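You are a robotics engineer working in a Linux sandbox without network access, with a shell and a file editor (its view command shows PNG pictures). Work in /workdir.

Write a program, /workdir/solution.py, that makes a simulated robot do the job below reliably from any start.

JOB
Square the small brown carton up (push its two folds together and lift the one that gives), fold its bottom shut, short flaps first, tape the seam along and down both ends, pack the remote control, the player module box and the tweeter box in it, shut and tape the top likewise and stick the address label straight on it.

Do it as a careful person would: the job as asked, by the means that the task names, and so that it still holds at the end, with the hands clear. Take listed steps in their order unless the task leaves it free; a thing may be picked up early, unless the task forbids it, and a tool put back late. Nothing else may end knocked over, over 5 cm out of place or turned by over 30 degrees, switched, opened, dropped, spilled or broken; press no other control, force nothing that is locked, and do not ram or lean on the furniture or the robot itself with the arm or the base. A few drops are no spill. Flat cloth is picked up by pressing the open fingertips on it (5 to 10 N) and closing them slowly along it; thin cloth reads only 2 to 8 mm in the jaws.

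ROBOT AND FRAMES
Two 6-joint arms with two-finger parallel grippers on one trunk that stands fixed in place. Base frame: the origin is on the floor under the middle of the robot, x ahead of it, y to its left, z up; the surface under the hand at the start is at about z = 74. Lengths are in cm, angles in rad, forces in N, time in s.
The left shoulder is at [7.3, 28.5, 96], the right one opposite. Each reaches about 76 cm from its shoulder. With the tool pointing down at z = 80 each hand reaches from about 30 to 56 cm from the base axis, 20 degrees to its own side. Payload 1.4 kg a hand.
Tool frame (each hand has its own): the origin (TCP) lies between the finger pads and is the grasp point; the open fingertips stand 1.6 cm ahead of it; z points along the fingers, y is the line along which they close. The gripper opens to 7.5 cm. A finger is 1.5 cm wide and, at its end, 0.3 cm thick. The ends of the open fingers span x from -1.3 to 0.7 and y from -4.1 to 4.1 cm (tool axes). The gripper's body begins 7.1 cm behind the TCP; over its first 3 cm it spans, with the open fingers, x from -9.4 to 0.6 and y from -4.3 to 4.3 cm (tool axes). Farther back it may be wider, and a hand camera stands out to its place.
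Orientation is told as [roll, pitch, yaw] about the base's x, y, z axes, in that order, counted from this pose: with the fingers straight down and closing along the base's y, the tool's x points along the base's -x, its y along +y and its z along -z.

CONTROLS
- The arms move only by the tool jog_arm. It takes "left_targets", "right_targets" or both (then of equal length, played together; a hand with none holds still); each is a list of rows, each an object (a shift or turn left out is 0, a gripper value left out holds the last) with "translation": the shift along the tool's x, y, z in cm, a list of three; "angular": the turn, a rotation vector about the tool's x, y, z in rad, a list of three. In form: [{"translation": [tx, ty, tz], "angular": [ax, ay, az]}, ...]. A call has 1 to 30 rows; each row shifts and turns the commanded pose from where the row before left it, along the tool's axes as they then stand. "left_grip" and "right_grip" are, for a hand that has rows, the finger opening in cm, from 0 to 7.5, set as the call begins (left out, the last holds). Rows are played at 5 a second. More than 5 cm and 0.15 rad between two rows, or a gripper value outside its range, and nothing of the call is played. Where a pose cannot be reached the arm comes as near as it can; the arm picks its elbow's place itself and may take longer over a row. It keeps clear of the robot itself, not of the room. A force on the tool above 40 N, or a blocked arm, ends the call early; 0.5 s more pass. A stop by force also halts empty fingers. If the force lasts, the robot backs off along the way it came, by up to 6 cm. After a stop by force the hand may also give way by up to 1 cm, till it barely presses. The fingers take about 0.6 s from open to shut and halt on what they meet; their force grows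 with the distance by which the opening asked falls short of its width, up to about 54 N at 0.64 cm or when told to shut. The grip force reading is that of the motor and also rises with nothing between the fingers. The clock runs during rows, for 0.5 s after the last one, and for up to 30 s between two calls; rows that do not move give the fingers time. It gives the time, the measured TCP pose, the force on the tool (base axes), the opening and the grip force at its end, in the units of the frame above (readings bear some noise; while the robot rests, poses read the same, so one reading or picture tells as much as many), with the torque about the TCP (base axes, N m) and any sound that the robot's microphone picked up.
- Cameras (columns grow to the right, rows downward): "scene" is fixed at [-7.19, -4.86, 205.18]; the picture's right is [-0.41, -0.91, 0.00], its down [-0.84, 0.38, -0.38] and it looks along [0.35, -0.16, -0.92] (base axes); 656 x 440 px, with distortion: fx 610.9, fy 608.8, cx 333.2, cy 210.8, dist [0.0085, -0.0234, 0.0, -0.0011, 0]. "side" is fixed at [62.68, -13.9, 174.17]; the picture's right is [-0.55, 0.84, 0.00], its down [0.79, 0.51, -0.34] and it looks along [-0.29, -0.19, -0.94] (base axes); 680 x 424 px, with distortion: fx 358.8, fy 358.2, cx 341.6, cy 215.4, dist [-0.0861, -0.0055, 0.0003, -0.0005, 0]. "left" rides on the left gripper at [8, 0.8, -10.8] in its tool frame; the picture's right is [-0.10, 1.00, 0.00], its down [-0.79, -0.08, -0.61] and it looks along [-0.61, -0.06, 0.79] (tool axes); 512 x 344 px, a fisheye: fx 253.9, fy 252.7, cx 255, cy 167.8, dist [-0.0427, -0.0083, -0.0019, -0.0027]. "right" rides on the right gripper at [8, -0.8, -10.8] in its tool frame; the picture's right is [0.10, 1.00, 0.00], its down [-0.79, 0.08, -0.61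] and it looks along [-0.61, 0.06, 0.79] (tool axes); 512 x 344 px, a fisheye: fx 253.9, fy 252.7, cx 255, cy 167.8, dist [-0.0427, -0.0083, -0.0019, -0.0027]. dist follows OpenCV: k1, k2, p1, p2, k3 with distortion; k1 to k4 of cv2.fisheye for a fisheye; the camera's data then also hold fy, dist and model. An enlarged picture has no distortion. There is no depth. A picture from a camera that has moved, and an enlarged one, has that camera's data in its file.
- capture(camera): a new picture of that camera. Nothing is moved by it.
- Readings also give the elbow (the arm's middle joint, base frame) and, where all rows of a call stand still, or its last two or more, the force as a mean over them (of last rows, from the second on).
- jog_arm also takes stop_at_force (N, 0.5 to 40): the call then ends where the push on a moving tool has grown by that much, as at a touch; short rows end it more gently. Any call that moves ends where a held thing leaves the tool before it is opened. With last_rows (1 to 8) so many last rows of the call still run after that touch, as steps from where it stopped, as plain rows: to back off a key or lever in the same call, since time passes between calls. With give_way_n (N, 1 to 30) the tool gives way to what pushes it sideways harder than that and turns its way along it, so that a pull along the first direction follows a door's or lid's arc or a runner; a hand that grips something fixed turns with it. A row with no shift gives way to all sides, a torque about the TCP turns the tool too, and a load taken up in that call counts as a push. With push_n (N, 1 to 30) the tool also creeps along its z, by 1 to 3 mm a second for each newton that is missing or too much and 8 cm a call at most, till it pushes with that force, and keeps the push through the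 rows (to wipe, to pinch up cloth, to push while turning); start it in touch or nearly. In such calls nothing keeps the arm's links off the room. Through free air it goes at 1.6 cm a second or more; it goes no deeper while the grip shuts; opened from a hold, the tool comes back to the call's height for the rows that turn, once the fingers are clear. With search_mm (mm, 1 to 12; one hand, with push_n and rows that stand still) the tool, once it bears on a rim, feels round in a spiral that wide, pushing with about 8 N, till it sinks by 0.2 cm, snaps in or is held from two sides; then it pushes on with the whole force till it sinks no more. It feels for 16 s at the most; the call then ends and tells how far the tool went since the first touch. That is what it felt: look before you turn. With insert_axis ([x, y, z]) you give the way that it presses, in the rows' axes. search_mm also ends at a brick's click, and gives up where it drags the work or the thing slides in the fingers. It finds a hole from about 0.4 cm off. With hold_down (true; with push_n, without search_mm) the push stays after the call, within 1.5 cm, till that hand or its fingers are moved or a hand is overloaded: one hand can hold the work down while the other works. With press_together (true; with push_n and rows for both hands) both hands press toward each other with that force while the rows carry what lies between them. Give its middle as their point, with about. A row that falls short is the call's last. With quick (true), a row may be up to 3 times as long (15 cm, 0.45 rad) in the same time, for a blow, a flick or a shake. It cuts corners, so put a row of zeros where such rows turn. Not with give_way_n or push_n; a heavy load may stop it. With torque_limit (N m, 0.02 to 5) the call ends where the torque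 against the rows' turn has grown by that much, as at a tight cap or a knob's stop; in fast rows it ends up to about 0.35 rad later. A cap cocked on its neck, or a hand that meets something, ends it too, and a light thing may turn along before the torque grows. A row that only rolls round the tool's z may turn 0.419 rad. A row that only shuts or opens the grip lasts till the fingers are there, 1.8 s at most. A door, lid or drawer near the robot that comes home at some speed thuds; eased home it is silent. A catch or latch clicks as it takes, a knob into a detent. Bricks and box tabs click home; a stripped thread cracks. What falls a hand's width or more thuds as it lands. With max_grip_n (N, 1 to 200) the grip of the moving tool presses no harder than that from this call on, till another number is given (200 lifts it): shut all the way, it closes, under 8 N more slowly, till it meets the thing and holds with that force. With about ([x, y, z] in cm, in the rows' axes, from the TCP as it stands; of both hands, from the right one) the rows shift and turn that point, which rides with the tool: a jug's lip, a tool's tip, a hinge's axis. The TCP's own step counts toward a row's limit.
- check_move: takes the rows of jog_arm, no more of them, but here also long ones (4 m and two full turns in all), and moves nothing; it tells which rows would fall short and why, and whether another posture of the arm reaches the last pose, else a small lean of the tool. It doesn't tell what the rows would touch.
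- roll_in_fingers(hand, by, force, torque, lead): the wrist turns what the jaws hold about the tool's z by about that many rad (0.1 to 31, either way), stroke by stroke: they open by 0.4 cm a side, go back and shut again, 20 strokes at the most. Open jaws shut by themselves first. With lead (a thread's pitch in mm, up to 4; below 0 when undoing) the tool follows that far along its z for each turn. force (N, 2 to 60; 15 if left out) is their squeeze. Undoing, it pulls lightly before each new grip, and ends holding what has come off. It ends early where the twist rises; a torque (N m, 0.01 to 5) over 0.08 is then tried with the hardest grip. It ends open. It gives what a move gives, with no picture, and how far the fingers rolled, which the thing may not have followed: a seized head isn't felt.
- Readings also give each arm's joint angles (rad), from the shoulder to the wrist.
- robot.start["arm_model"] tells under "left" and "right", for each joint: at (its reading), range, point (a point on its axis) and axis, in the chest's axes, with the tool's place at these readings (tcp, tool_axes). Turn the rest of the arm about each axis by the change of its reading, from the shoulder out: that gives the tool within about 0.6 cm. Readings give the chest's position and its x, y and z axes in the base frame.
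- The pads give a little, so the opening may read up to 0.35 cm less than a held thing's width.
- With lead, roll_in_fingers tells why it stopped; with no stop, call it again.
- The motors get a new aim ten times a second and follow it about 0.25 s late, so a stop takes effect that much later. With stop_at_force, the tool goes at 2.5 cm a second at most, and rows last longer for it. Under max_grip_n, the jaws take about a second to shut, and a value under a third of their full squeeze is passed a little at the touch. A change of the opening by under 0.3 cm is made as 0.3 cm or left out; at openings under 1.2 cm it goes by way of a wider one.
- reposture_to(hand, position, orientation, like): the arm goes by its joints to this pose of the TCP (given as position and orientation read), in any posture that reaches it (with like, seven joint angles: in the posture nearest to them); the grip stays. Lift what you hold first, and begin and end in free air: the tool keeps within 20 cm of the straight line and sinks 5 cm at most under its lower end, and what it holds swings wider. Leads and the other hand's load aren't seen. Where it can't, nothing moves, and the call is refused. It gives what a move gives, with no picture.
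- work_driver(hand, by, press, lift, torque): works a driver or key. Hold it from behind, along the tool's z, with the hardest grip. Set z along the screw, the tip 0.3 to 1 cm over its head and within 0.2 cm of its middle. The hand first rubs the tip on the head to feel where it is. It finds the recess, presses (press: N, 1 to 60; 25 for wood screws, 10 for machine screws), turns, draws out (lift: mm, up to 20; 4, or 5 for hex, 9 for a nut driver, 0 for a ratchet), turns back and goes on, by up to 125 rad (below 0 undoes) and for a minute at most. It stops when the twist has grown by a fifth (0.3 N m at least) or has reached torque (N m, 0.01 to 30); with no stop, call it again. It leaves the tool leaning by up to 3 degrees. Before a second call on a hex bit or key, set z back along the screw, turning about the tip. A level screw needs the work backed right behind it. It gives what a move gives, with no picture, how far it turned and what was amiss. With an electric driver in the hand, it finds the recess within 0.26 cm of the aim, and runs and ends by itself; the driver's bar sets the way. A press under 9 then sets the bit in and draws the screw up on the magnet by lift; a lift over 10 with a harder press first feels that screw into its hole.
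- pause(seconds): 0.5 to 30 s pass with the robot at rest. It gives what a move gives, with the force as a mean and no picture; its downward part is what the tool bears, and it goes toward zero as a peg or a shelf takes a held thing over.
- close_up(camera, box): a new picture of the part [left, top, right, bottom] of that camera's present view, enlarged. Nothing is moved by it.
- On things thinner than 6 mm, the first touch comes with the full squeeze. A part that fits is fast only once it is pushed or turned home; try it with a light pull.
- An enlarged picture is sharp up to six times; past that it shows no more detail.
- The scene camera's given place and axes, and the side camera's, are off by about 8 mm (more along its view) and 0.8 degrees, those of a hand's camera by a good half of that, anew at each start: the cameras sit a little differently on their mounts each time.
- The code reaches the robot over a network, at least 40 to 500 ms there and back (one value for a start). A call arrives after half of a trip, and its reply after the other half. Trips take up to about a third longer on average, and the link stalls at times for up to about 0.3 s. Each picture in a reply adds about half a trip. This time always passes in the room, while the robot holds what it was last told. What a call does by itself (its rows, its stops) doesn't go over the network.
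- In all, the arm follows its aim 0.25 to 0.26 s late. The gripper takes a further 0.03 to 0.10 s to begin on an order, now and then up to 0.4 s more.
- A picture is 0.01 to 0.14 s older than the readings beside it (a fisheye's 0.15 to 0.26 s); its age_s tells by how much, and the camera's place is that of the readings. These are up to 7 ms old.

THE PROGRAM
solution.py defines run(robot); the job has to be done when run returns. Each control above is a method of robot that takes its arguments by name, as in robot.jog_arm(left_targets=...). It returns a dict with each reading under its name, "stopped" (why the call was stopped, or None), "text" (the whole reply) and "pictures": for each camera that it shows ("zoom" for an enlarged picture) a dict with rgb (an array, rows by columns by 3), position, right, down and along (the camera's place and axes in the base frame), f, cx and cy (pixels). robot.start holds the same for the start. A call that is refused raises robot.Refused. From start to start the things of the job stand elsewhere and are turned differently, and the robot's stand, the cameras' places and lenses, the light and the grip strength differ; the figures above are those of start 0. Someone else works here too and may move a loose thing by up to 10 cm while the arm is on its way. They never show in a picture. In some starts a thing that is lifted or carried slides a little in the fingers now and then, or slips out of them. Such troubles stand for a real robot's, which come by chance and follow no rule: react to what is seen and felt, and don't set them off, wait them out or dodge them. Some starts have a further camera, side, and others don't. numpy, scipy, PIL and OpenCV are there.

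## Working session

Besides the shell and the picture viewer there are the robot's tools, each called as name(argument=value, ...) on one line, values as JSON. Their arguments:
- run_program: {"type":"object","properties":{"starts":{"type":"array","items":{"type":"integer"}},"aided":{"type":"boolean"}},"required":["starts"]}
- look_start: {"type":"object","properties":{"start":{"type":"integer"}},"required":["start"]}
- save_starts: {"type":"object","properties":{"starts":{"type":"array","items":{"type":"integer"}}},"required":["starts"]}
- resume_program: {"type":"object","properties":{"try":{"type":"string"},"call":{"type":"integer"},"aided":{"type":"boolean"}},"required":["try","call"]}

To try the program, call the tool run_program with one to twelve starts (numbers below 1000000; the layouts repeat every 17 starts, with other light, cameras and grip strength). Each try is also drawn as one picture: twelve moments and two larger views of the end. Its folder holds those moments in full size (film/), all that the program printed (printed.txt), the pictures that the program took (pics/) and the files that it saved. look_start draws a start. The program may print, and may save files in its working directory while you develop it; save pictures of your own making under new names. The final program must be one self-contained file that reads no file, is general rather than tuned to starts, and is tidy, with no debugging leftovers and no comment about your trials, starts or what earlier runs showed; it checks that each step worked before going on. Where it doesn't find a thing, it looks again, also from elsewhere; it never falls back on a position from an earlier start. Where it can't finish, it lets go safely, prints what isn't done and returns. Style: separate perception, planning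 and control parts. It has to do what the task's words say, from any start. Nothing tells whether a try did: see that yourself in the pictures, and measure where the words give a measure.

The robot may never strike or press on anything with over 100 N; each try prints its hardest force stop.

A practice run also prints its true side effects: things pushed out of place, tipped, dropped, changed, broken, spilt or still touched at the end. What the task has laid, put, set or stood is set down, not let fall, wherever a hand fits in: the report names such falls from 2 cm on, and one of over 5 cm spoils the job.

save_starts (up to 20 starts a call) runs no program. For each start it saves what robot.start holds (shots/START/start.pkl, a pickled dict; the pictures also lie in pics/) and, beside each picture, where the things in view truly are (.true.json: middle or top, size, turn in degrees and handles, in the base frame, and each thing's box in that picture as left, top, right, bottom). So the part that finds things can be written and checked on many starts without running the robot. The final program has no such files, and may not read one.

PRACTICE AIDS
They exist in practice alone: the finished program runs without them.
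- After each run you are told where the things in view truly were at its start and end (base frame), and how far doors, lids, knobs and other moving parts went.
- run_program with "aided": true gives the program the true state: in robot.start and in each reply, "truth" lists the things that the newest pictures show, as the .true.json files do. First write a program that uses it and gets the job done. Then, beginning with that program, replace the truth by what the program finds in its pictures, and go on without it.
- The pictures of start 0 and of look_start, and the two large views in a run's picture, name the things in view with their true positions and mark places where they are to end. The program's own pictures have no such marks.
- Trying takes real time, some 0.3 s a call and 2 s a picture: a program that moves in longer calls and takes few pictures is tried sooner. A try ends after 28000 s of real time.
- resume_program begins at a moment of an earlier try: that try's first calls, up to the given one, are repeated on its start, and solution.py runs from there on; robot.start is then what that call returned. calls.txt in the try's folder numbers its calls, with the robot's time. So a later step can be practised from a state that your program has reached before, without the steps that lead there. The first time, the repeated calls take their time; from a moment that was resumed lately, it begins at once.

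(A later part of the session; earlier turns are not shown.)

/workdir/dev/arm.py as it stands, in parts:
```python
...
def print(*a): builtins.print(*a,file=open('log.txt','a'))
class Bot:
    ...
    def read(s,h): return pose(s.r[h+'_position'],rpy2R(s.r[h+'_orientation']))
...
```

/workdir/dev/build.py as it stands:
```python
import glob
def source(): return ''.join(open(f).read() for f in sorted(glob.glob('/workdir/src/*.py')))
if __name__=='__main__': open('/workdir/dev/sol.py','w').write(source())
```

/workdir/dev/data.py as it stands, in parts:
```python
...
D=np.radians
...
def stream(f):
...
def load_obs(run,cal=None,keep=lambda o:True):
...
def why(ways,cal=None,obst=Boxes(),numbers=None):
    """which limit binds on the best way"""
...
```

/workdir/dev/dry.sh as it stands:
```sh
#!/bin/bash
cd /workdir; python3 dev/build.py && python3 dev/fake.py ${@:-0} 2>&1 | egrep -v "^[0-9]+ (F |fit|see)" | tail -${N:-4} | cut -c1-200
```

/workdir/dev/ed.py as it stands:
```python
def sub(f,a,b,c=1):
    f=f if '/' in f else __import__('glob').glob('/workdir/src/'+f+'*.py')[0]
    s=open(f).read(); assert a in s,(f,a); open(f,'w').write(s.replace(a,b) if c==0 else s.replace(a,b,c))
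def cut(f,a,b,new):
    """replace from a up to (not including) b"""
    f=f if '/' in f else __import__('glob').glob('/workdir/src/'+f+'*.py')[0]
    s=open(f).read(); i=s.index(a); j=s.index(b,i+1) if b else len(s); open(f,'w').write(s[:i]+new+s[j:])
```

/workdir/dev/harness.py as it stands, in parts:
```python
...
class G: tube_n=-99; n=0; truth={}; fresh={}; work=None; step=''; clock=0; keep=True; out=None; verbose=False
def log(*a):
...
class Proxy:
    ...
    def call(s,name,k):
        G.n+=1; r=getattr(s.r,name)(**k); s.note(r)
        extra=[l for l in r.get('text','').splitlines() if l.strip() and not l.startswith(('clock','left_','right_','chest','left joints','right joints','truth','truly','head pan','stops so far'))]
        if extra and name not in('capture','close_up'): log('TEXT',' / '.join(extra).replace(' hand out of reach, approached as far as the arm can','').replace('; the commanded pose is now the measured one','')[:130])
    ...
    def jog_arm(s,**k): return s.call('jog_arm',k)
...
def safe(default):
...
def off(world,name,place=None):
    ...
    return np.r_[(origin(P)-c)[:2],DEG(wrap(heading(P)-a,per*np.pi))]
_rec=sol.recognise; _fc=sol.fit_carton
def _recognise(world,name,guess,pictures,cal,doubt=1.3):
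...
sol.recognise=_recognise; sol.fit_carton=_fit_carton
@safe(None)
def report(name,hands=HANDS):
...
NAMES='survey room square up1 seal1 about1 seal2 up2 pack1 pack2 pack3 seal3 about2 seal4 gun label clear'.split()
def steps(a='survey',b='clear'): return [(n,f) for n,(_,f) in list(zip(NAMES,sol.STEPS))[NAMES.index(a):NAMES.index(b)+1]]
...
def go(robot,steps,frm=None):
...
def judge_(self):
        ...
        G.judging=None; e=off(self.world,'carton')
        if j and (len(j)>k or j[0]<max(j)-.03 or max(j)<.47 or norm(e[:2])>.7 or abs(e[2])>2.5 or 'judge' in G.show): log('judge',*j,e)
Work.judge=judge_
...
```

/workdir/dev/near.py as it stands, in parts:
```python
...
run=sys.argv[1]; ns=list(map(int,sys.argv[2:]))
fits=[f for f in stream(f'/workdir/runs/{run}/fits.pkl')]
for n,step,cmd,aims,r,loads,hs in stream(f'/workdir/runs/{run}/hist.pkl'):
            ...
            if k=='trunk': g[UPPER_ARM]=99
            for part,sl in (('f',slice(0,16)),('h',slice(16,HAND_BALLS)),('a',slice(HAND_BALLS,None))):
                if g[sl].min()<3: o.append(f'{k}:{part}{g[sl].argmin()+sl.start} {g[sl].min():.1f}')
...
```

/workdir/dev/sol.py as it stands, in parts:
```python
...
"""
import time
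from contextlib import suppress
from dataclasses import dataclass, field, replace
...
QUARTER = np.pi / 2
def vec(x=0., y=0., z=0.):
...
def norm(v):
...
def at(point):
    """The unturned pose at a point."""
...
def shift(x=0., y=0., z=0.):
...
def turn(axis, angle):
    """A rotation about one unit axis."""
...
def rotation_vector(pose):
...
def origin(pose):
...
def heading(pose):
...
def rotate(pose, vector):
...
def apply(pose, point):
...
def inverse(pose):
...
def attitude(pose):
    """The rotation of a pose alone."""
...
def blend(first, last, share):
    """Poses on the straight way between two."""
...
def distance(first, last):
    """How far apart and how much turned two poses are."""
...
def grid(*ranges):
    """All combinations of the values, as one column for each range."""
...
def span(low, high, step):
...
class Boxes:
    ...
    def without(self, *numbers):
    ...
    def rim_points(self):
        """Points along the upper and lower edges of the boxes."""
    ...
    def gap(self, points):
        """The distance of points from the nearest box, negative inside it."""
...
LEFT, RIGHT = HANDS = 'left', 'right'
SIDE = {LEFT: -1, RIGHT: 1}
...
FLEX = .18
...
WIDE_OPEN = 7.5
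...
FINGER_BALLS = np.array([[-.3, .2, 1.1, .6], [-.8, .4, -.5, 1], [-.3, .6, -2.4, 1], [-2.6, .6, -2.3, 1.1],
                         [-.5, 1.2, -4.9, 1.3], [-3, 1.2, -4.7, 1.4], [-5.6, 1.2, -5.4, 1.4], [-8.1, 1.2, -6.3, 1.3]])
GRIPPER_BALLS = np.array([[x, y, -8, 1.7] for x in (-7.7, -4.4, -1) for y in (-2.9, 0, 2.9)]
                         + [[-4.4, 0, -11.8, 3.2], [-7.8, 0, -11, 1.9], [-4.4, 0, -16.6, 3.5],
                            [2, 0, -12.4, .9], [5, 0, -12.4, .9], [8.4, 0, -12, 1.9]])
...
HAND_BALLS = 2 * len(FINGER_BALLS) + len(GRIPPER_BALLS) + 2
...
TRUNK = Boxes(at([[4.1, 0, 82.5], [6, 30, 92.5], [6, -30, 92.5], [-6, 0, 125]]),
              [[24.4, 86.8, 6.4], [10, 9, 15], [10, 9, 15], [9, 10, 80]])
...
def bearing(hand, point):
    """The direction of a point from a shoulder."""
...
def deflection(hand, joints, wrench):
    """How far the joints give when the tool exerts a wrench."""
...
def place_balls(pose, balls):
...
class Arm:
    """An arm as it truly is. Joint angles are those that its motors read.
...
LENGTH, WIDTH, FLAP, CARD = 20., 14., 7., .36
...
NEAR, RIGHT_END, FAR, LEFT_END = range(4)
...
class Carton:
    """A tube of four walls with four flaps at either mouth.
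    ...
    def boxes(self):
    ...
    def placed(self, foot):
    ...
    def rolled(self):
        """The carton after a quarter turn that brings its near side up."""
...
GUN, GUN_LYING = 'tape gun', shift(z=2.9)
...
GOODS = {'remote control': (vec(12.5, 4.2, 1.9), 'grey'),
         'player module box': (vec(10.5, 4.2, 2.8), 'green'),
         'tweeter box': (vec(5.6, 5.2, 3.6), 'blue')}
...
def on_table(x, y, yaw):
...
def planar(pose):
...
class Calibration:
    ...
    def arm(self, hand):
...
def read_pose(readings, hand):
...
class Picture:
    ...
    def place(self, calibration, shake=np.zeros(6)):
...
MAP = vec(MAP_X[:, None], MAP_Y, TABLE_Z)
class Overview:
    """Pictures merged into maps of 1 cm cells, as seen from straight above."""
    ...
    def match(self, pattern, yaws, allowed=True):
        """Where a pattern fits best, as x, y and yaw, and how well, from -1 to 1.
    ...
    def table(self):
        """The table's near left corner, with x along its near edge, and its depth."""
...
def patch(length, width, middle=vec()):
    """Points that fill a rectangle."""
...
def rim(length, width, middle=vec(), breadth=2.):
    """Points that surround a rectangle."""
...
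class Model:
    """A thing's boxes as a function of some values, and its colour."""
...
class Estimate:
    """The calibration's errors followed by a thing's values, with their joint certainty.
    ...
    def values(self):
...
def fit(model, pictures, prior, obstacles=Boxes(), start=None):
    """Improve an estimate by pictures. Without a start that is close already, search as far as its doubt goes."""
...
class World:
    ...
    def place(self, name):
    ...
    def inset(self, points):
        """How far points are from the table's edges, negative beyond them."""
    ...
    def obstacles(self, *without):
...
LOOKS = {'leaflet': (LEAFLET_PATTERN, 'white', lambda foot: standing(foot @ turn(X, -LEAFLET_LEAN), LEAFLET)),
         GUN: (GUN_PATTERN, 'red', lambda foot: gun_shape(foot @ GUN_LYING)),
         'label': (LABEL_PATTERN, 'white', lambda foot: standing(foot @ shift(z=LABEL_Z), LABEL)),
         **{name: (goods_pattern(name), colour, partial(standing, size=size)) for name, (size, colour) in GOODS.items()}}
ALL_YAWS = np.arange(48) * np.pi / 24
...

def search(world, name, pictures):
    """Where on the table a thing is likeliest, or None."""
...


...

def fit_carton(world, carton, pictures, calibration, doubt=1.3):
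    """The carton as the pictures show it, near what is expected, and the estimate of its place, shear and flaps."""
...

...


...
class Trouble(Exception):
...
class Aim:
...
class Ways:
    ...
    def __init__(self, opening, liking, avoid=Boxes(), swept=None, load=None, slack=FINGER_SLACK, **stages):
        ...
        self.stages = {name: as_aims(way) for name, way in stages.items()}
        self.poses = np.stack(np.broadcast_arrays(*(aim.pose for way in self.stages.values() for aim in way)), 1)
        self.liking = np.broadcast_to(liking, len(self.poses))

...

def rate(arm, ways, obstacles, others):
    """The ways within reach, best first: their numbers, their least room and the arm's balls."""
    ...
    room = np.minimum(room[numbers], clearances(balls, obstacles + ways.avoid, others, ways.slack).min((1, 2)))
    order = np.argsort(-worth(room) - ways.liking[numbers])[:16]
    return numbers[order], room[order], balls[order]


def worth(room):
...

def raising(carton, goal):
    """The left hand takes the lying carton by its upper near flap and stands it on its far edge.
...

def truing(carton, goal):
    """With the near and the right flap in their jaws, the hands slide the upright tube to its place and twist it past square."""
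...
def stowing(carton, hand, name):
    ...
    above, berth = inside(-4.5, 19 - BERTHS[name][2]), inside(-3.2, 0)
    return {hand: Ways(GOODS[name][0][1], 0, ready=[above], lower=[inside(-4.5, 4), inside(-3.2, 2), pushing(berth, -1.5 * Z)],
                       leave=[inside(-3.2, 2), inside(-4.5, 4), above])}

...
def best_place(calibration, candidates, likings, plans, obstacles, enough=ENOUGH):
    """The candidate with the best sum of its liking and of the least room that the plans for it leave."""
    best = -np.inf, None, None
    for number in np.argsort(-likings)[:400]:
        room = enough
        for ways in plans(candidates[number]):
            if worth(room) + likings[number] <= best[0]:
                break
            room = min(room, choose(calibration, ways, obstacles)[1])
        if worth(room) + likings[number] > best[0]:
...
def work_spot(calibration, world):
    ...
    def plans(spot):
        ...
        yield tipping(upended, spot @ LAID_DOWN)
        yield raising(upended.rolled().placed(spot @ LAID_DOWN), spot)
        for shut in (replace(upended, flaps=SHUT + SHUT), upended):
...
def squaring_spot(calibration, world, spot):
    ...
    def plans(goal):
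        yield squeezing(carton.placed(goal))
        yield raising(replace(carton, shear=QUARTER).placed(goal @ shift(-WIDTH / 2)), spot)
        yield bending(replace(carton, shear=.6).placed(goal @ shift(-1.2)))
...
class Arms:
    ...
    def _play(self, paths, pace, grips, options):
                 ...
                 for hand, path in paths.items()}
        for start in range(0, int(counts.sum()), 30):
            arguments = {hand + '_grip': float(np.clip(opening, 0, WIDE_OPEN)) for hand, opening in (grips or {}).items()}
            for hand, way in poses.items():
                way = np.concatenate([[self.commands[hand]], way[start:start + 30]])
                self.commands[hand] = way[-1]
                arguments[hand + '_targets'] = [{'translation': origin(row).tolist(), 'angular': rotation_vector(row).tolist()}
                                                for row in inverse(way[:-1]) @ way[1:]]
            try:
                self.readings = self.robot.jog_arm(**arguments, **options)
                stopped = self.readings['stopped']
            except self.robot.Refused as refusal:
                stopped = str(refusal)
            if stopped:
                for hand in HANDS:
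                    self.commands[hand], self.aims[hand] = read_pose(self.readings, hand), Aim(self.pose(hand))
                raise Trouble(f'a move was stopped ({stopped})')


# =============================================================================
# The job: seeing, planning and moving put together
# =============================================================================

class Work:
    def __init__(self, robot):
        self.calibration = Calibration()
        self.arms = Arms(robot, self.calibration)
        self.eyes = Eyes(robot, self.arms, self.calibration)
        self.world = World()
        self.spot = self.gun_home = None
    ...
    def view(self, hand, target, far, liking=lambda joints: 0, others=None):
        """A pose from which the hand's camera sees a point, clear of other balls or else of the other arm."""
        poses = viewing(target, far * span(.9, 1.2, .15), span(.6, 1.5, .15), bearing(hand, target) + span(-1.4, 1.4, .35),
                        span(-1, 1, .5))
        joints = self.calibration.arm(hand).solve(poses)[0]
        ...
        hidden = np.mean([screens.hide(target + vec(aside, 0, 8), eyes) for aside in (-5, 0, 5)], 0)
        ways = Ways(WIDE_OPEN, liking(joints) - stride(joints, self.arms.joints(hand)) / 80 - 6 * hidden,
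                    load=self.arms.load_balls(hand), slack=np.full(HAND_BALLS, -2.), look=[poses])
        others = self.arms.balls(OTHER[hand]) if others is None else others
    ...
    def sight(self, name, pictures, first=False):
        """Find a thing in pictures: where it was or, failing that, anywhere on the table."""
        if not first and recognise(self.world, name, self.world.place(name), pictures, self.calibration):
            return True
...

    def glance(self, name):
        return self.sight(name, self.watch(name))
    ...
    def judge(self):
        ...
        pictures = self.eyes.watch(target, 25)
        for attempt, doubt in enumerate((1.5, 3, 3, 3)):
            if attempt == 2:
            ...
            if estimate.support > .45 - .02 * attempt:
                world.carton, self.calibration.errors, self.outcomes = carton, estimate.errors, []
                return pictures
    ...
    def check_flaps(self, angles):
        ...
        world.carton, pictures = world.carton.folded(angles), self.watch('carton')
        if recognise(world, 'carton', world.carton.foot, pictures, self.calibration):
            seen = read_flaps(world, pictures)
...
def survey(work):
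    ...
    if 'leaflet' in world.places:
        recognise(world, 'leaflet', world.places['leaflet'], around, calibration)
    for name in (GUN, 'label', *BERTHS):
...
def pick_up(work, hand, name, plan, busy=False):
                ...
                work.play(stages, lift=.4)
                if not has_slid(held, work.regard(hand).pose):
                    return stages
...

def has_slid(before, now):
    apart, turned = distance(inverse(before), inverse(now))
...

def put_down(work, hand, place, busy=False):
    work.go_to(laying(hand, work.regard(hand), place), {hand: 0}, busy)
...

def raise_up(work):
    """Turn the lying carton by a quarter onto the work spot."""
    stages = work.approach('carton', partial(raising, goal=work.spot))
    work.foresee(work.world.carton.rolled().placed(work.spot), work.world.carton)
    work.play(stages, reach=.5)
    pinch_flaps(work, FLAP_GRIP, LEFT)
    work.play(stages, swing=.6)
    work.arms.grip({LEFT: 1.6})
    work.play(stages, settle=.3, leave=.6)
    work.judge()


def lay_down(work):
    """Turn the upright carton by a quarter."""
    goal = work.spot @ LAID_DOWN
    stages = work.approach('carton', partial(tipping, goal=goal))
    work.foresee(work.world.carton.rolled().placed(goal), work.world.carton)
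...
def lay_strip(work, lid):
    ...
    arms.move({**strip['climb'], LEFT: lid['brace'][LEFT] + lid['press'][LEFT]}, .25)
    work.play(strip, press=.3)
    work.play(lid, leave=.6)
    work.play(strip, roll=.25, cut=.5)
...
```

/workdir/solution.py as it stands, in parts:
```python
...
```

View /workdir/tmp/a.png

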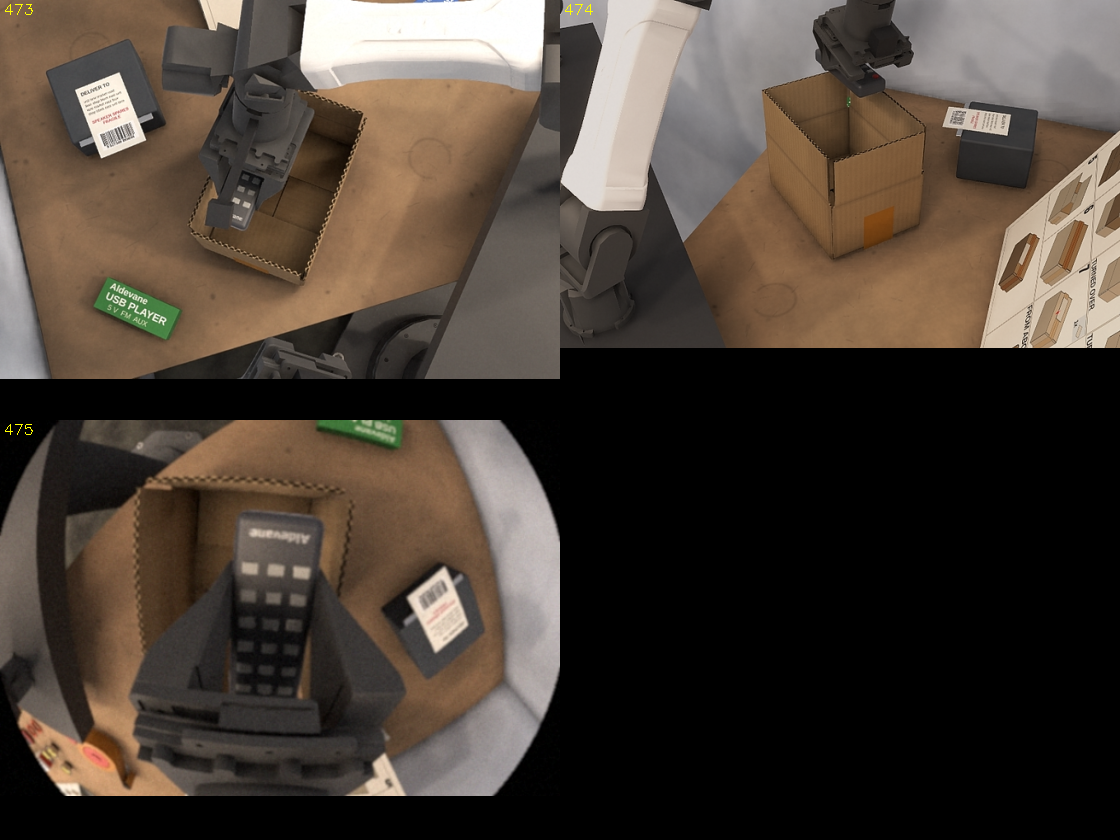

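```bash
cd /workdir && sed -i "s/('h',slice(16,HAND_BALLS)),('a',slice(HAND_BALLS,None))/('h',slice(16,27)),('w',slice(27,28)),('c',slice(28,31)),('a',slice(31,None))/" dev/near.py && python3 dev/near.py 063_start1 476 539 540 541 && cat > tmp/e.py <<'E'
import sys; sys.path.insert(0,'dev')
from ed import *
# raising: either hand, more clearance
cut('d2','def raising(','def truing(','''def raising(carton, goal, hand):
    """A hand lifts the lying carton by its upper near flap and stands it on its far edge.

    From there it tips upright with the flap loose between the jaws.
    """
    short, side = np.array([.3, .15, 0]), SIDE[hand]
    on_edge, *tipped = goal @ shift(y=-WIDTH / 2) @ turn(X, short - QUARTER) @ shift(0, -carton.rolled().height, WIDTH / 2)
    middles = [*turning_over(carton, goal @ shift(y=-5), [.1, .35, .55], [4.5, 4.5, 3.5]), raised(on_edge, 2.2), on_edge]
    along, slant, slope = grid(span(0, 6, 1), span(.45, 1.05, .15), [.1, .2, .3])

    def grip(middle, pitch=0.):
        pose = inverse(carton.middle) @ flap_grip(carton, FAR, side * along, -side * slant) @ turn(Z, np.pi * (side > 0))
        return middle @ at(origin(pose)) @ turn(X, pitch) @ attitude(pose)

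    first, settled = grip(carton.middle, -slope), [grip(*tip) for tip in zip(tipped, short[0] - short[1:])]
    ready = at(rotate(carton.foot, vec(0, -5, .5))) @ first
    body = place_balls(grip(carton.middle), np.vstack([GRIPPER_BALLS + [0, 0, 0, 1] * (GRIPPER_BALLS[:, :1] > 0), FINGER_BALLS[4:]]))
    crowded = np.maximum(.8 + body[..., 3] - carton.boxes().without(4 + FAR).gap(body[..., :3]), 0).max(1)
    return {hand: Ways(6.5, -.1 * along - 5 * slope - slant - 8 * crowded,
                       swept=passing(carton.boxes().rim_points(), carton.middle, middles), ready=[ready], reach=[first],
                       swing=[grip(middle) for middle in middles], settle=settled, leave=[raised(settled[-1] @ shift(z=-3), 5)])}


''')
cut('g3','def raise_up(','def lay_down(','''def raise_up(work):
    """Turn the lying carton by a quarter onto the work spot."""
    stages = work.approach('carton', *(partial(raising, goal=work.spot, hand=hand) for hand in HANDS))
    hand, = stages['reach']
    work.foresee(work.world.carton.rolled().placed(work.spot), work.world.carton)
    work.play(stages, reach=.5)
    pinch_flaps(work, FLAP_GRIP, hand)
    work.play(stages, swing=.6)
    work.arms.grip({hand: 1.6})
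    work.play(stages, settle=.3)
    work.arms.grip({hand: 4.5})
    work.play(stages, leave=.6)
    work.judge()


''')
E
python3 tmp/e.py && python3 dev/build.py && cat > tmp/d.py <<'E'
import sys; sys.path.insert(0,'/workdir/dev')
from data import *
import sol
np.set_printoptions(precision=1,suppress=True)
for s in (0,1,2,3,4):
    n,w,t=pickle.load(open(f'/workdir/runs/063_start{s}/state_up1.pkl','rb'))
    print(s,[round(choose(w.calibration,raising(w.world.carton,w.spot,h),w.world.obstacles('carton'))[1],1) for h in HANDS])
    if s==2: why(raising(w.world.carton,w.spot,RIGHT),w.calibration,w.world.obstacles('carton'))
E
python3 tmp/d.py
```

```text
476 r lower table:f1 2.5 carton:f10 -1.4 carton:h18 -1.2 carton:w27 0.9 carton:c30 1.2 carton:a31 -0.7 other@37 22.2 q [ 0.3  0.7  1.7  0.5 -0.3  1.8]
539 r lower table:f1 1.5 carton:f13 -0.2 carton:h22 -0.1 carton:w27 0.8 carton:c30 0.7 carton:a31 1.8 other@30 28.2 q [ 0.3  0.7  1.9  0.5 -0.3  1.8]
540 r  table:f1 1.6 carton:f13 -0.5 carton:h22 -0.0 carton:w27 0.8 carton:c30 0.8 carton:a31 1.7 other@30 28.2 q [ 0.3  0.7  1.9  0.5 -0.3  1.8]
541 r leave other@30 16.1 q [ 0.4  0.4  1.5  1.1 -0.3  1.8]
0 [np.float64(0.5), np.float64(-0.4)]
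1 [np.float64(3.0), np.float64(3.0)]
2 [np.float64(-1.7), np.float64(1.2)]
room 1.2 {'right': np.int64(2)}
r ready  [26.  4. 89.] z [ 1.   0.1 -0.3] q [ 1.5  0.5  2.1 -0.2  1.2 -0.6] reach 3.5 gap 1.2@14
r reach  [30.  2. 89.] z [ 1.   0.1 -0.3] q [ 1.3  0.5  2.2 -0.5  1.1 -0.9] reach 4.7 gap 3.7@25
r swing  [31.  0. 96.] z [ 1.   0.1 -0.1] q [ 1.3  0.3  2.3 -0.7  1.2 -1.2] reach 4.4 gap 7.4@39
r swing  [ 33.  -4. 102.] z [ 0.9  0.2 -0.5] q [ 1.1 -0.1  2.2  0.2  0.7 -0.8] reach 9.5 gap 8.0@39
r swing  [ 36.  -8. 104.] z [ 0.7  0.3 -0.7] q [ 0.8 -0.1  2.   0.6  0.3 -0.8] reach 11.6 gap 7.9@39
r swing  [ 40. -14. 102.] z [ 0.3  0.4 -0.9] q [ 0.4  0.1  1.7  1.  -0.2 -1.1] reach 7.0 gap 8.0@39
r swing  [ 40. -14.  99.] z [ 0.3  0.4 -0.9] q [ 0.4  0.1  1.8  0.9 -0.2 -1.1] reach 8.1 gap 8.0@39
r settle [ 44. -15.  98.] z [ 0.3  0.4 -0.9] q [ 0.4  0.2  1.7  0.8 -0.2 -1.1] reach 8.3 gap 7.8@39
r settle [ 47. -15.  96.] z [ 0.3  0.4 -0.9] q [ 0.3  0.3  1.6  0.8 -0.3 -1.2] reach 8.7 gap 7.4@39
r leave  [ 46. -16. 104.] z [ 0.3  0.4 -0.9] q [ 0.3  0.3  1.3  1.1 -0.3 -1.2] reach 5.1 gap 7.5@39
swept 4.6 liking -1.9
3 [np.float64(1.1), np.float64(-6.2)]
4 [np.float64(1.9), np.float64(1.4)]
```

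```bash
cd /workdir && cat > tmp/e.py <<'E'
import sys; sys.path.insert(0,'dev')
from ed import *
sub('a_','import time\n','import re\nimport time\n')
# planning
sub('d1','''        self.poses = np.stack(np.broadcast_arrays(*(aim.pose for way in self.stages.values() for aim in way)), 1)
''','''        aims = [aim for way in self.stages.values() for aim in way]
        self.poses = np.stack(np.broadcast_arrays(*(aim.pose for aim in aims)), 1)
        self.wrenches = np.stack([np.broadcast_to(aim.wrench, (len(self.poses), 6)) for aim in aims], 1)
''')
sub('d1','''def rate(arm, ways''','''def room_for_commands(hand, joints, wrenches, opening):
    """The robot refuses a command that lies in its own body, even if the hand only presses toward it."""
    balls = Arm(hand, np.zeros(12)).balls(joints + (1 + FLEX) * deflection(hand, joints, wrenches), opening)[..., :HAND_BALLS, :]
    return (TRUNK.gap(balls[..., :3]) - balls[..., 3]).min(-1) - .5


def rate(arm, ways''')
sub('d1','''    order = np.argsort(-worth(room) - ways.liking[numbers])[:16]''','''    if norm(ways.wrenches[..., :2]).max() > 5:
        room = np.minimum(room, room_for_commands(arm.hand, joints[numbers], ways.wrenches[numbers], ways.opening).min(1))
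    order = np.argsort(-worth(room) - ways.liking[numbers])[:16]''')
sub('d3','''that the plans for it leave."""''','''that the plans for it leave.

    Where a plan is a list, the best of these ways counts.
    """''')
sub('d3','''        for ways in plans(candidates[number]):''','''        for plan in plans(candidates[number]):''')
sub('d3','''room = min(room, choose(calibration, ways, obstacles)[1])''','''room = min(room, max(choose(calibration, ways, obstacles)[1] for ways in (plan if isinstance(plan, list) else [plan])))''')
sub('d3','''yield raising(upended.rolled().placed(spot @ LAID_DOWN), spot)''','''yield [raising(upended.rolled().placed(spot @ LAID_DOWN), spot, hand) for hand in HANDS]''')
sub('d3','''yield raising(replace(carton, shear=QUARTER).placed(goal @ shift(-WIDTH / 2)), spot)''','''yield [raising(replace(carton, shear=QUARTER).placed(goal @ shift(-WIDTH / 2)), spot, hand) for hand in HANDS]''')
sub('d2','''Ways(GOODS[name][0][1], 0, ready=[above], lower=[inside(-4.5, 4), inside(-3.2, 2), pushing(berth, -1.5 * Z)],
                       leave=''','''Ways(GOODS[name][0][1], 0, carton.boxes(), slack=np.r_[[5.] * (HAND_BALLS - 2), 1.5], ready=[above],
                       lower=[inside(-4.5, 4), inside(-3.2, 2), pushing(berth, -1.5 * Z)], leave=''')
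# control
cut('e_','        for start in range(0, int(counts.sum()), 30):',None,'''        for start in range(0, int(counts.sum()), 30):
            self._jog({hand: np.concatenate([[self.commands[hand]], way[start:start + 30]]) for hand, way in poses.items()},
                      {hand + '_grip': float(np.clip(opening, 0, WIDE_OPEN)) for hand, opening in (grips or {}).items()} | options)

    def _jog(self, ways, arguments):
        """Play one call through commanded poses, and keep track of where it leaves the commands."""
        for hand, way in ways.items():
            arguments[hand + '_targets'] = [{'translation': origin(row).tolist(), 'angular': rotation_vector(row).tolist()}
                                            for row in inverse(way[:-1]) @ way[1:]]
        try:
            self.readings = self.robot.jog_arm(**arguments)
        except self.robot.Refused as refusal:
            self._give_up(f'a move was refused ({refusal})')
        if self.readings['stopped']:
            self.commands = {hand: read_pose(self.readings, hand) for hand in HANDS}
            self._give_up(f'a move was stopped ({self.readings["stopped"]})')
        short = re.search(r'(left|right) hand out of reach.*?row (\\d+)', self.readings['text'])
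        self.commands.update({hand: way[int(short[2]) if short else -1] for hand, way in ways.items()})
        if short:
            way, row = ways[short[1]], int(short[2])
            self.commands[short[1]] = blend(way[row - 1], way[row], .5)
            if row < len(way) - 1:
                self._give_up('a hand does not reach its aim')

    def _give_up(self, reason):
        self.aims = {hand: Aim(self.pose(hand)) for hand in HANDS}
        raise Trouble(reason)
''')
# views
sub('f_','''viewing(target, far * span(.9, 1.2, .15), span(.6, 1.5, .15), bearing(hand, target) + span(-1.4, 1.4, .35),
                        span(-1, 1, .5))''','''viewing(target, far * np.array([.9, 1.05, 1.2, 1.5, 2]), span(.6, 1.5, .15),
                        bearing(hand, target) + span(-1.4, 1.4, .35), span(-1, 1, .5))''')
sub('f_','''stride(joints, self.arms.joints(hand)) / 80 - 6 * hidden,
''','''stride(joints, self.arms.joints(hand)) / 80 - 6 * hidden - 12 * remote,
''')
sub('f_','''        ways = Ways(WIDE_OPEN, liking''','''        remote = np.maximum(norm(eyes - target) / far - 1.2, 0)
        ways = Ways(WIDE_OPEN, liking''')
# taping
sub('g4','''    work.play(strip, press=.3)
''','''    work.glance('carton')
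    strip = work.plan(taping(world.carton, arms.loads[RIGHT].pose))
    arms.move({RIGHT: strip['climb'][RIGHT][-1:]}, .4)
    work.play(strip, press=.3)
''')
sub('g2','has_slid(held, work.regard(hand).pose)','has_slid(work.regard(hand), held)')
cut('g2','def has_slid','def put_down','''def has_slid(load, before):
    apart, turned = distance(inverse(before), inverse(load.pose))
    return max(apart, 8 * turned) > (1.3 if load.name == GUN else 2.4)


''')
sub('g5','has_slid(held, work.regard(hand).pose)','has_slid(work.regard(hand), held)')
E
python3 tmp/e.py; python3 dev/build.py; python3 dev/tube.py 063_start4 94 160 | tail -3; grep -n "def match" -B32 -A22 src/c2_search.py | sed -n 1,70p
```

```text
158  [48.1 -21.9 11.9] y-121 r90 p0 s74 bab-17 l[36.8 -2.8 27.3]w1.6
159  [48.1 -21.9 11.9] y-121 r90 p0 s74 bab-17 r[27.7 -27.0 26.5]w4.5
160 leave [48.1 -21.9 11.9] y-121 r90 p0 s74 bab-17 l[37.0 -1.1 31.4]w1.6
1-
2-
3-# =============================================================================
4-# Perception: searching the table for things by their colours and shapes
5-# =============================================================================
6-
7-MAP_X, MAP_Y = span(-20, 100, 1), span(-100, 60, 1)
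8-MAP = vec(MAP_X[:, None], MAP_Y, TABLE_Z)
9-
10-
11-class Overview:
12-    """Pictures merged into maps of 1 cm cells, as seen from straight above."""
13-
14-    def __init__(self, pictures, obstacles=Boxes()):
15-        self.pictures, self.obstacles = pictures, obstacles
16-        self.layers = {}
17-
18-    def layer(self, height):
19-        """Each picture's colours at a height above the table, and where it shows any."""
20-        if height not in self.layers:
21-            points = MAP + height * Z
22-            self.layers[height] = (np.array([pick(p.colours, p.project(points)) for p in self.pictures]),
23-                                   np.array([p.shows(points, self.obstacles) for p in self.pictures]))
24-        return self.layers[height]
25-
26-    def evidence(self, kind, height):
27-        """From -1 to 1: whether this colour is seen at this height; 0 where nothing is seen."""
28-        colours, shown = self.layer(height)
29-        return np.float32(((2 * likeness(colours, kind) - 1) * shown).sum(0) / (shown.sum(0) + .2))
30-
31:    def match(self, pattern, yaws, allowed=True):
32-        """Where a pattern fits best, as x, y and yaw, and how well, from -1 to 1.
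33-
34-        A pattern is a list of patches: colour, height, points in the plane, weight.
35-        """
36-        maps = [self.evidence(kind, height) for kind, height, _, _ in pattern]
37-        reach = int(max(norm(points).max() for _, _, points, _ in pattern)) + 1
38-        scores = np.zeros((len(yaws),) + MAP.shape[:2], np.float32)
39-        for score, yaw in zip(scores, yaws):
40-            for evidence, (_, _, points, weight) in zip(maps, pattern):
41-                kernel = np.zeros((2 * reach + 1,) * 2, np.float32)
42-                cells = np.rint(rotate(turn(Z, yaw), points)).astype(int) + reach
43-                np.add.at(kernel, (cells[:, 0], cells[:, 1]), weight / len(points))
44-                score += cv2.filter2D(evidence, -1, kernel, borderType=cv2.BORDER_CONSTANT)
45-        scores = np.where(allowed, scores / sum(abs(patch[3]) for patch in pattern), -1)
46-        turned, row, column = peak(scores)
47-        return np.array([MAP_X[row], MAP_Y[column], yaws[turned]]), scores.max()
48-
49-    def table(self):
50-        """The table's near left corner, with x along its near edge, and its depth."""
51-        colours, shown = self.layer(0)
52-        brown = ndimage.binary_opening(((likeness(colours, 'brown') > .5) & shown).any(0), np.ones((3, 3)))
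53-        votes = np.where(brown, 1., -.8 * shown.any(0)).ravel()
```

```bash
cd /workdir && sed -n 26,31p dev/data.py; grep -n "^def patch" -A22 src/c2_search.py; cat > tmp/d.py <<'E'
import sys; sys.path.insert(0,'/workdir/dev')
from data import *
import sol,time
np.set_printoptions(precision=1,suppress=True)
rng=np.random.default_rng(0)
def pattern(c):
    P=apply(inverse(c.foot),c.boxes().rim_points()); lo,hi=P.min(0),P.max(0); mid=(lo+hi)/2*[1,1,0]; L,W,H=hi-lo
    return [p for h in (1,round(H/2),round(H)-1) for p in (('card',h,patch(L-2,W-2,mid),1),('card',h,rim(L+4,W+4)+mid,-1))]
cases=[]
for s,k in ((1,7),(4,9),(3,12),(0,9)):
    run=f'063_start{s}'; F=[f for f in stream(f'/workdir/runs/{run}/fits.pkl')]
    sel=[f for f in F if f[8]>.47 and f[7].shear>.3][::k if s!=4 else 2]+([F[-2]] if s==4 else [])
    ids={i for f in sel for i in f[2]}; ps={p.n:p for p in load_obs(run,sel[-1][6],lambda o:o['n'] in ids)}
    for f in sel:
        t=f[7] if f[8]>.47 else Carton(48.1,-21.9,D(-121),True,D(74))
        c=replace(f[3] if f[8]>.47 else t,yaw=t.yaw+rng.uniform(-.5,.5),shear=f[3].shear if f[3].shear<1.2 else 1.55)
        P=[ps[i] for i in f[2]]; w,cal=f[5],f[6]
        for p in P: p.place(cal)
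        t0=time.process_time(); ob=w.obstacles('carton')
        pl,sc=Overview(P,ob).match(pattern(c),c.yaw+span(-.7,.7,.1),(w.inset(MAP)>1)&(ob.gap(MAP+Z)>1))
        e=lambda c:np.r_[c.x-t.x,c.y-t.y,np.degrees(c.yaw-t.yaw)].round(0)
        c=c.placed(on_table(*pl)); o=[e(c),'%.2f'%sc]
        for d in (3,1.5):
            c,est=fit_carton(w,c,P,cal,d); o+=['%.2f'%est.support]
        print(s,f[0],f[1],''.join(p.camera[:2] for p in P),*o,e(c),'%.1fs'%(time.process_time()-t0))
E
python3 tmp/d.py 2>&1 | tr -d '.' | tr -s ' '
```

```text
def load_obs(run,cal=None,keep=lambda o:True):
    cal=cal or Calibration(); out=[]
    for o in stream(f'/workdir/runs/{run}/obs.pkl'):
        if not keep(o): continue
        o['data']['rgb']=cv2.imdecode(o['data']['rgb'],1); p=Picture(o['camera'],o['data'],FA(o['readings'],o['loads'],o.get('bent')),cal); p.n=o['n']; p.truth=o['truth']; p.fresh=o['fresh']; p.step=o['step']; p.zoomed='dist' not in o['data'] and o['data']['f']>700; out.append(p)
    return out,cal
67:def patch(length, width, middle=vec()):
68-    """Points that fill a rectangle."""
69-    return vec(*grid(span(.25, length - .25, .5) - length / 2, span(.25, width - .25, .5) - width / 2)) + middle
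70-
71-
72-def rim(length, width, middle=vec(), breadth=2.):
73-    """Points that surround a rectangle."""
74-    points = patch(length + 2 * breadth, width + 2 * breadth)
75-    return points[np.any(np.abs(points[:, :2]) > [length / 2 + .3, width / 2 + .3], 1)] + middle
76-
77-
78-def ring(inner, outer, middle):
79-    points = patch(2 * outer, 2 * outer)
80-    return points[(norm(points) > inner) & (norm(points) < outer)] + middle * [1, 1, 0]
81-
82-
83-def goods_pattern(name):
84-    (length, width, height), colour = GOODS[name]
85-    return [(colour, round(height), patch(length, width), 1), (colour, round(height), rim(length, width), -1)]
86-
87-
88-FLAT_PATTERN = [('card', 1, patch(34, 23.6), 1), ('card', 1, rim(34, 23.6, breadth=3), -.7)]
89-GUN_PATTERN = [('red', 5, ring(0, HUB_RADIUS, HUB), 1), ('red', 5, ring(4.3, 6.5, HUB), -.5),
Traceback (most recent call last):
 File "/workdir/tmp/dpy", line 13, in <module>
 ids={i for f in sel for i in f[2]}; ps={pn:p for p in load_obs(run,sel[-1][6],lambda o:o['n'] in ids)}
 ^^^
AttributeError: 'list' object has no attribute 'n'
```

```bash
cd /workdir && sed -i "s/o\['n'\] in ids)}/o['n'] in ids)[0]}/; s/rim(L+4,W+4)+mid/rim(L+2,W+2,mid,3)/" tmp/d.py && python3 tmp/d.py 2>&1 | sed 's/\. / /g; s/\.\]/]/g; s/0\././g; s/-0\b/0/g' | tr -s ' '
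```

```text
1 104 square leriscsi [ 0 0 8] .66 .65 .65 [0 0 0] 1.3s
1 168 up1 leriscsi [-1 0 4] .42 .50 .52 [0 0 0] 1.4s
1 214 seal1 leriscsi [ 0 1 -15] .34 .50 .55 [0 0 0] 1.2s
1 300 seal1 lescsi [-1 0 1] .36 .54 .55 [ 0 0 0] 1.0s
1 331 about1 leriscsi [-4 0 47] .42 .24 .24 [-4 3 35] 1.3s
1 347 seal2 leriscsi [ 0 -1 1] .47 .65 .65 [ 0 0 0] 1.3s
1 409 seal2 lescsi [ 0 0 6] .34 .69 .70 [0 0 0] 1.0s
1 474 pack1 leriscsi [ 3 2 36] .48 .24 .29 [ 1 -1 9] 1.3s
1 594 pack3 leriscsi [ 1 -1 2] .45 .57 .56 [ 0 0 0] 1.1s
4 62 square leriscsi [0 0 2] .63 .64 .65 [0 0 0] 1.3s
4 76 square leriscsi [0 0 7] .57 .70 .70 [0 0 0] 1.4s
4 170 up1 leriscsi [0 -1 -6] .37 .42 .42 [0 0 1] 1.5s
3 103 square leriscsi [0 -1 3] .68 .65 .65 [0 0 0] 1.3s
0 143 square leriscsi [0 0 2] .67 .65 .66 [0 0 0] 1.4s
0 191 seal1 leriscsi [ -1 0 -15] .41 .52 .52 [0 0 0] 1.4s
0 298 seal1 lescsi [-1 0 4] .61 .62 .64 [0 0 0] 1.0s
0 339 about1 leriscsi [-2 0 4] .42 .56 .56 [ 0 0 0] 1.3s
0 375 seal2 leriscsi [-1 -1 2] .48 .67 .68 [ 0 0 0] 1.3s
```

```bash
cd /workdir && cat > tmp/e.py <<'E'
import sys; sys.path.insert(0,'dev')
from ed import *
sub('c2','''FLAT_PATTERN = [('card', 1, patch(34, 23.6), 1), ('card', 1, rim(34, 23.6, breadth=3), -.7)]
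''','''def carton_pattern(carton):
    if carton.shear < .2:
        return [('card', 1, patch(34, 23.6), 1), ('card', 1, rim(34, 23.6, breadth=3), -.7)]
    points = apply(inverse(carton.foot), carton.boxes().rim_points())
    (length, width, top), middle = np.ptp(points, axis=0), (points.min(0) + points.max(0)) * [.5, .5, 0]
    return [('card', height, points, weight) for height in (1, round(top / 2), round(top) - 1)
            for points, weight in ((patch(length - 2, width - 2, middle), 1), (rim(length + 2, width + 2, middle, 3), -1))]


''')
cut('c5','def search(','def fit_carton(','''def search(world, name, pattern, yaws, pictures):
    """Where on the table a thing is likeliest, or None."""
    obstacles = world.obstacles(name)
    place, score = Overview(pictures, obstacles).match(pattern, yaws, (world.inset(MAP) > 1) & (obstacles.gap(MAP + Z) > 1))
    return on_table(*place) if score > .2 else None


def recognise(world, name, pictures, calibration, anywhere=False):
    """Fit a thing's outline near its last place, or anywhere on the table, and note where it is. Tells whether it was found."""
    if name == 'carton':
        carton, estimate = find_carton(world, [world.carton], pictures, calibration, anywhere)
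        if estimate.support > .4:
            world.carton, calibration.errors = carton, estimate.errors
        return estimate.support > .4
    pattern, colour, shape = LOOKS[name]
    guess, doubt = (search(world, name, pattern, ALL_YAWS, pictures), 2) if anywhere else (world.places[name], 1.3)
    if guess is None:
        return False
    estimate = fit(Model(lambda *place: shape(on_table(*place)), colour), pictures,
                   Estimate.guess(calibration, planar(guess), [doubt, doubt, doubt / 9]), world.obstacles(name))
    if estimate.support > .35:
        world.places[name], calibration.errors = on_table(*estimate.values), estimate.errors
    return estimate.support > .35


def find_carton(world, states, pictures, calibration, anywhere=False):
    """The best fit to the pictures among these states of the carton, near their places or anywhere on the table."""
    def best(fits):
        return max(fits, key=lambda found: found[1].support)

    def from_afar(carton):
        return fit_carton(world, fit_carton(world, carton, pictures, calibration, 3)[0], pictures, calibration)

    if not anywhere:
        near = best(fit_carton(world, state, pictures, calibration) for state in states)
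        return near if near[1].support > .48 else best([near, *map(from_afar, states)])
    trials = []
    for state in states:
        flat = state.shear < .2
        guess = search(world, 'carton', carton_pattern(state), state.yaw + (span(-1.2, 1.2, .05) if flat else span(-.7, .7, .1)), pictures)
        trials.append(state if guess is None else state.placed(guess))
        if not flat:
            trials += [replace(trials[-1], yaw=state.yaw + turned) for turned in (-.35, 0, .35)]
    return best(map(from_afar, trials))


''')
cut('f_','        if not first and recognise(','    def glance','''        return any(recognise(self.world, name, pictures, self.calibration, anywhere) for anywhere in (False, True)[first:])

''')
cut('f_','        for attempt, doubt in enumerate','                world.carton, self.calibration.errors, self.outcomes','''        for attempt in range(3):
            if attempt == 2:
                pictures = self.look_around(dict.fromkeys(HANDS, target))
            carton, estimate = find_carton(world, outcomes, pictures, self.calibration, anywhere=attempt > 0)
            if estimate.support > .45 - .03 * attempt:
''')
sub('f_',"recognise(world, 'carton', world.carton.foot, pictures, self.calibration)","recognise(world, 'carton', pictures, self.calibration)")
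sub('g1',"recognise(world, 'leaflet', world.places['leaflet'], around, calibration)","recognise(world, 'leaflet', around, calibration)")
sub('c5',"    trials = []\n","    trials = list(states)\n")
sub('c5','''        trials.append(state if guess is None else state.placed(guess))
        if not flat:
            trials += [replace(trials[-1], yaw=state.yaw + turned) for turned in (-.35, 0, .35)]
''','''        if guess is not None:
            trials += [replace(state.placed(guess), yaw=yaw) for yaw in [heading(guess), *([] if flat else state.yaw + span(-.35, .35, .35))]]
''')
H='/workdir/dev/harness.py'
cut(H,'_rec=sol.recognise','@safe(None)','''_rec=sol.recognise; _fc=sol.find_carton
def _recognise(world,name,pictures,cal,anywhere=False):
    ok=_rec(world,name,pictures,cal,anywhere)
    if name!='carton':
        e=off(world,name) if ok else None
        if (not ok and anywhere) or (ok and (norm(e[:2])>.8 or abs(e[2])>5 or G.verbose or anywhere and G.step!='survey')): log('see',name[:5],'*'*anywhere,e)
    return ok
def _find_carton(world,states,pictures,cal,anywhere=False):
    c,e=_fc(world,states,pictures,cal,anywhere); o=off(world,'carton',c.foot)
    if G.keep: pickle.dump((G.n,G.step,[getattr(p,'n',0) for p in pictures],states[0],anywhere,world,cal,c,e.support,o),open('fits.pkl','ab'))
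    if G.judging is not None: G.judging.append(round(float(e.support),2))
    elif e.support<.43 or norm(o[:2])>.7 or abs(o[2])>2.5 or G.verbose: log('fit','*'*anywhere,''.join(p.camera[:2] for p in pictures),e.support,o,f'sh{DEG(c.shear):.0f}',*([DEG(c.flaps[:4]).round()] if max(c.flaps[:4])>.1 else []))
    return c,e
sol.recognise=_recognise; sol.find_carton=_find_carton
''')
sub(H,"if j and (len(j)>k or j[0]<max(j)-.03 or max(j)<.47","if j and (len(j)>1 or max(j)<.47")
sub(H,"extra=[l for l","extra=[l.split('(the readings')[0].replace('the arm would meet','meets').replace('stopped in row','stop') for l")
E
python3 tmp/e.py; cat dev/fake.py | cut -c1-220
```

```text
"""kinematic dry run"""
import sys,os,runpy; sys.path.insert(0,'/workdir/dev')
from harness import *
class Fake:
    class Refused(Exception): pass
    def __init__(s,n):
        s.start=pickle.load(open(f'/workdir/shots/{n}/start.pkl','rb')); s.start['truth']=list(pickle.load(open('/workdir/tmp/M.pkl','rb'))[n%17].values())
        s.r={k:v for k,v in s.start.items() if k!='pictures'}; s.r['stopped']=None; s.r['text']=''
        s.T={h:read_pose(s.r,h) for h in HANDS}
    def jog_arm(s,**k):
        for h in s.T:
            rows=k.get(h+'_targets',[]); assert len(rows)<=30
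            for r in rows:
                assert np.linalg.norm(r['translation'])<=5 and np.linalg.norm(r['angular'])<=.15,r
                s.T[h]=s.T[h]@twist(np.r_[r['translation'],r['angular']])
            if h+'_grip' in k: assert rows and 0<=k[h+'_grip']<=7.5; s.r[h+'_grip_width']=k[h+'_grip']; s.r[h+'_grip_force']=12
            s.r[h+'_position']=list(origin(s.T[h])); s.r[h+'_orientation']=list(Rotation.from_matrix((s.T[h]@inverse(posture()))[:3,:3]).as_euler('xyz'))
        s.r['clock']+=.8+.2*max(len(k.get(h+'_targets',[])) for h in HANDS)
        return dict(s.r)
    def capture(s,camera): s.r['clock']+=.45; return {'pictures':{camera:s.start['pictures'][camera]},'stopped':None}
    def close_up(s,camera,box): s.r['clock']+=.45; return {'pictures':{'zoom':s.start['pictures'][camera]},'stopped':None}
if __name__=='__main__':
    os.makedirs('/workdir/tmp/dry',exist_ok=True); os.chdir('/workdir/tmp/dry'); os.system('rm -f *.pkl')
    G.keep=False; G.out=sys.stdout; G.dry=True; time.sleep=lambda s:None
    W=pickle.load(open('/workdir/tmp/worlds.pkl','rb'))
    import harness
    def _survey(w): w.world.__dict__.update(W[G.start%17].__dict__); w.gun_home=w.world.places[GUN]; G.troubles=0
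    harness.survey=sol.survey=_survey; Work.glance=lambda s,n:True; sol.fit_held=lambda n,held,*a:held
    def _judge(s): o=s.outcomes or [s.world.carton]; s.world.carton=replace(o[0],shear=1.55) if o[0].shear>1.4 else o[0]; s.outcomes=[]; return []
    sol.read_flaps=lambda w,p:w.carton; sol.recognise=lambda *a:True; sol.shows_packed=lambda *a:True; _ls=sol.lay_strip
    def ls(*a): _ls(*a); G.taped=G.step
    sol.lay_strip=ls; G.taped=''; sol.shows_tape=lambda *a:G.taped==G.step
    Work.judge=_judge; harness.report=lambda *a:0; Eyes.watch=lambda *a:[]; Eyes.take=lambda *a:[]
    _grip=Arms.grip; _ap=Work.approach
    def ap(s,name,*a,**k): G.name=name; return _ap(s,name,*a,**k)
    def grip(s,o,force=200):
        _grip(s,{h:v or (GOODS[G.name][0][1] if G.name in GOODS else 2.2 if G.name=='tape gun' else .2) for h,v in o.items()},force)
    Arms.grip=grip; Work.approach=ap
    g=runpy.run_path('/workdir/solution.py')
    for n in sys.argv[1:]: print('--',n); G.n=0; G.start=int(n); g['run'](Fake(int(n)))
```

```bash
cd /workdir && cat >> dev/harness.py <<'E'
def auto(robot,last='clear'):
    """from the start, or from the checkpoint that matches robot.start"""
    import glob,re
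    t=robot.start.get('clock',0)
    if t<1: return go(robot,steps('survey',last))
    for f in sorted(glob.glob('/workdir/runs/*/log.txt'))[::-1][:150]:
        for n,name,tt in re.findall(r'^(\d+) == (\w+) t=(\d+)',open(f).read(),re.M):
            if abs(t-int(tt))<2.5 and name in NAMES:
                run=f.split('/')[-2]; r=pickle.load(open(f'/workdir/runs/{run}/state_{name}.pkl','rb'))[1].arms.readings
                if all(norm(np.subtract(r[h+'_position'],robot.start[h+'_position']))<.5 for h in HANDS): return go(robot,steps(name,last),frm=(run,name))
    log('FAIL no checkpoint',t)
E
cat > solution.py <<'E'
import sys; sys.path.insert(0,'/workdir/dev')
from harness import *
G.abort=True; G.patience=3; G.snap=('label.reach','label.peel','label.lay','label.press','label.leave')
def run(robot): auto(robot)
E
dev/dry.sh 2; dev/dry.sh 7
```

```text
307 == gun t=831 cpu=21
313 == label t=846 cpu=21
331 == clear t=893 cpu=22
332 == end t=895 cpu=22
301 == gun t=826 cpu=31
307 == label t=839 cpu=31
324 == clear t=879 cpu=31
325 == end t=881 cpu=31
```

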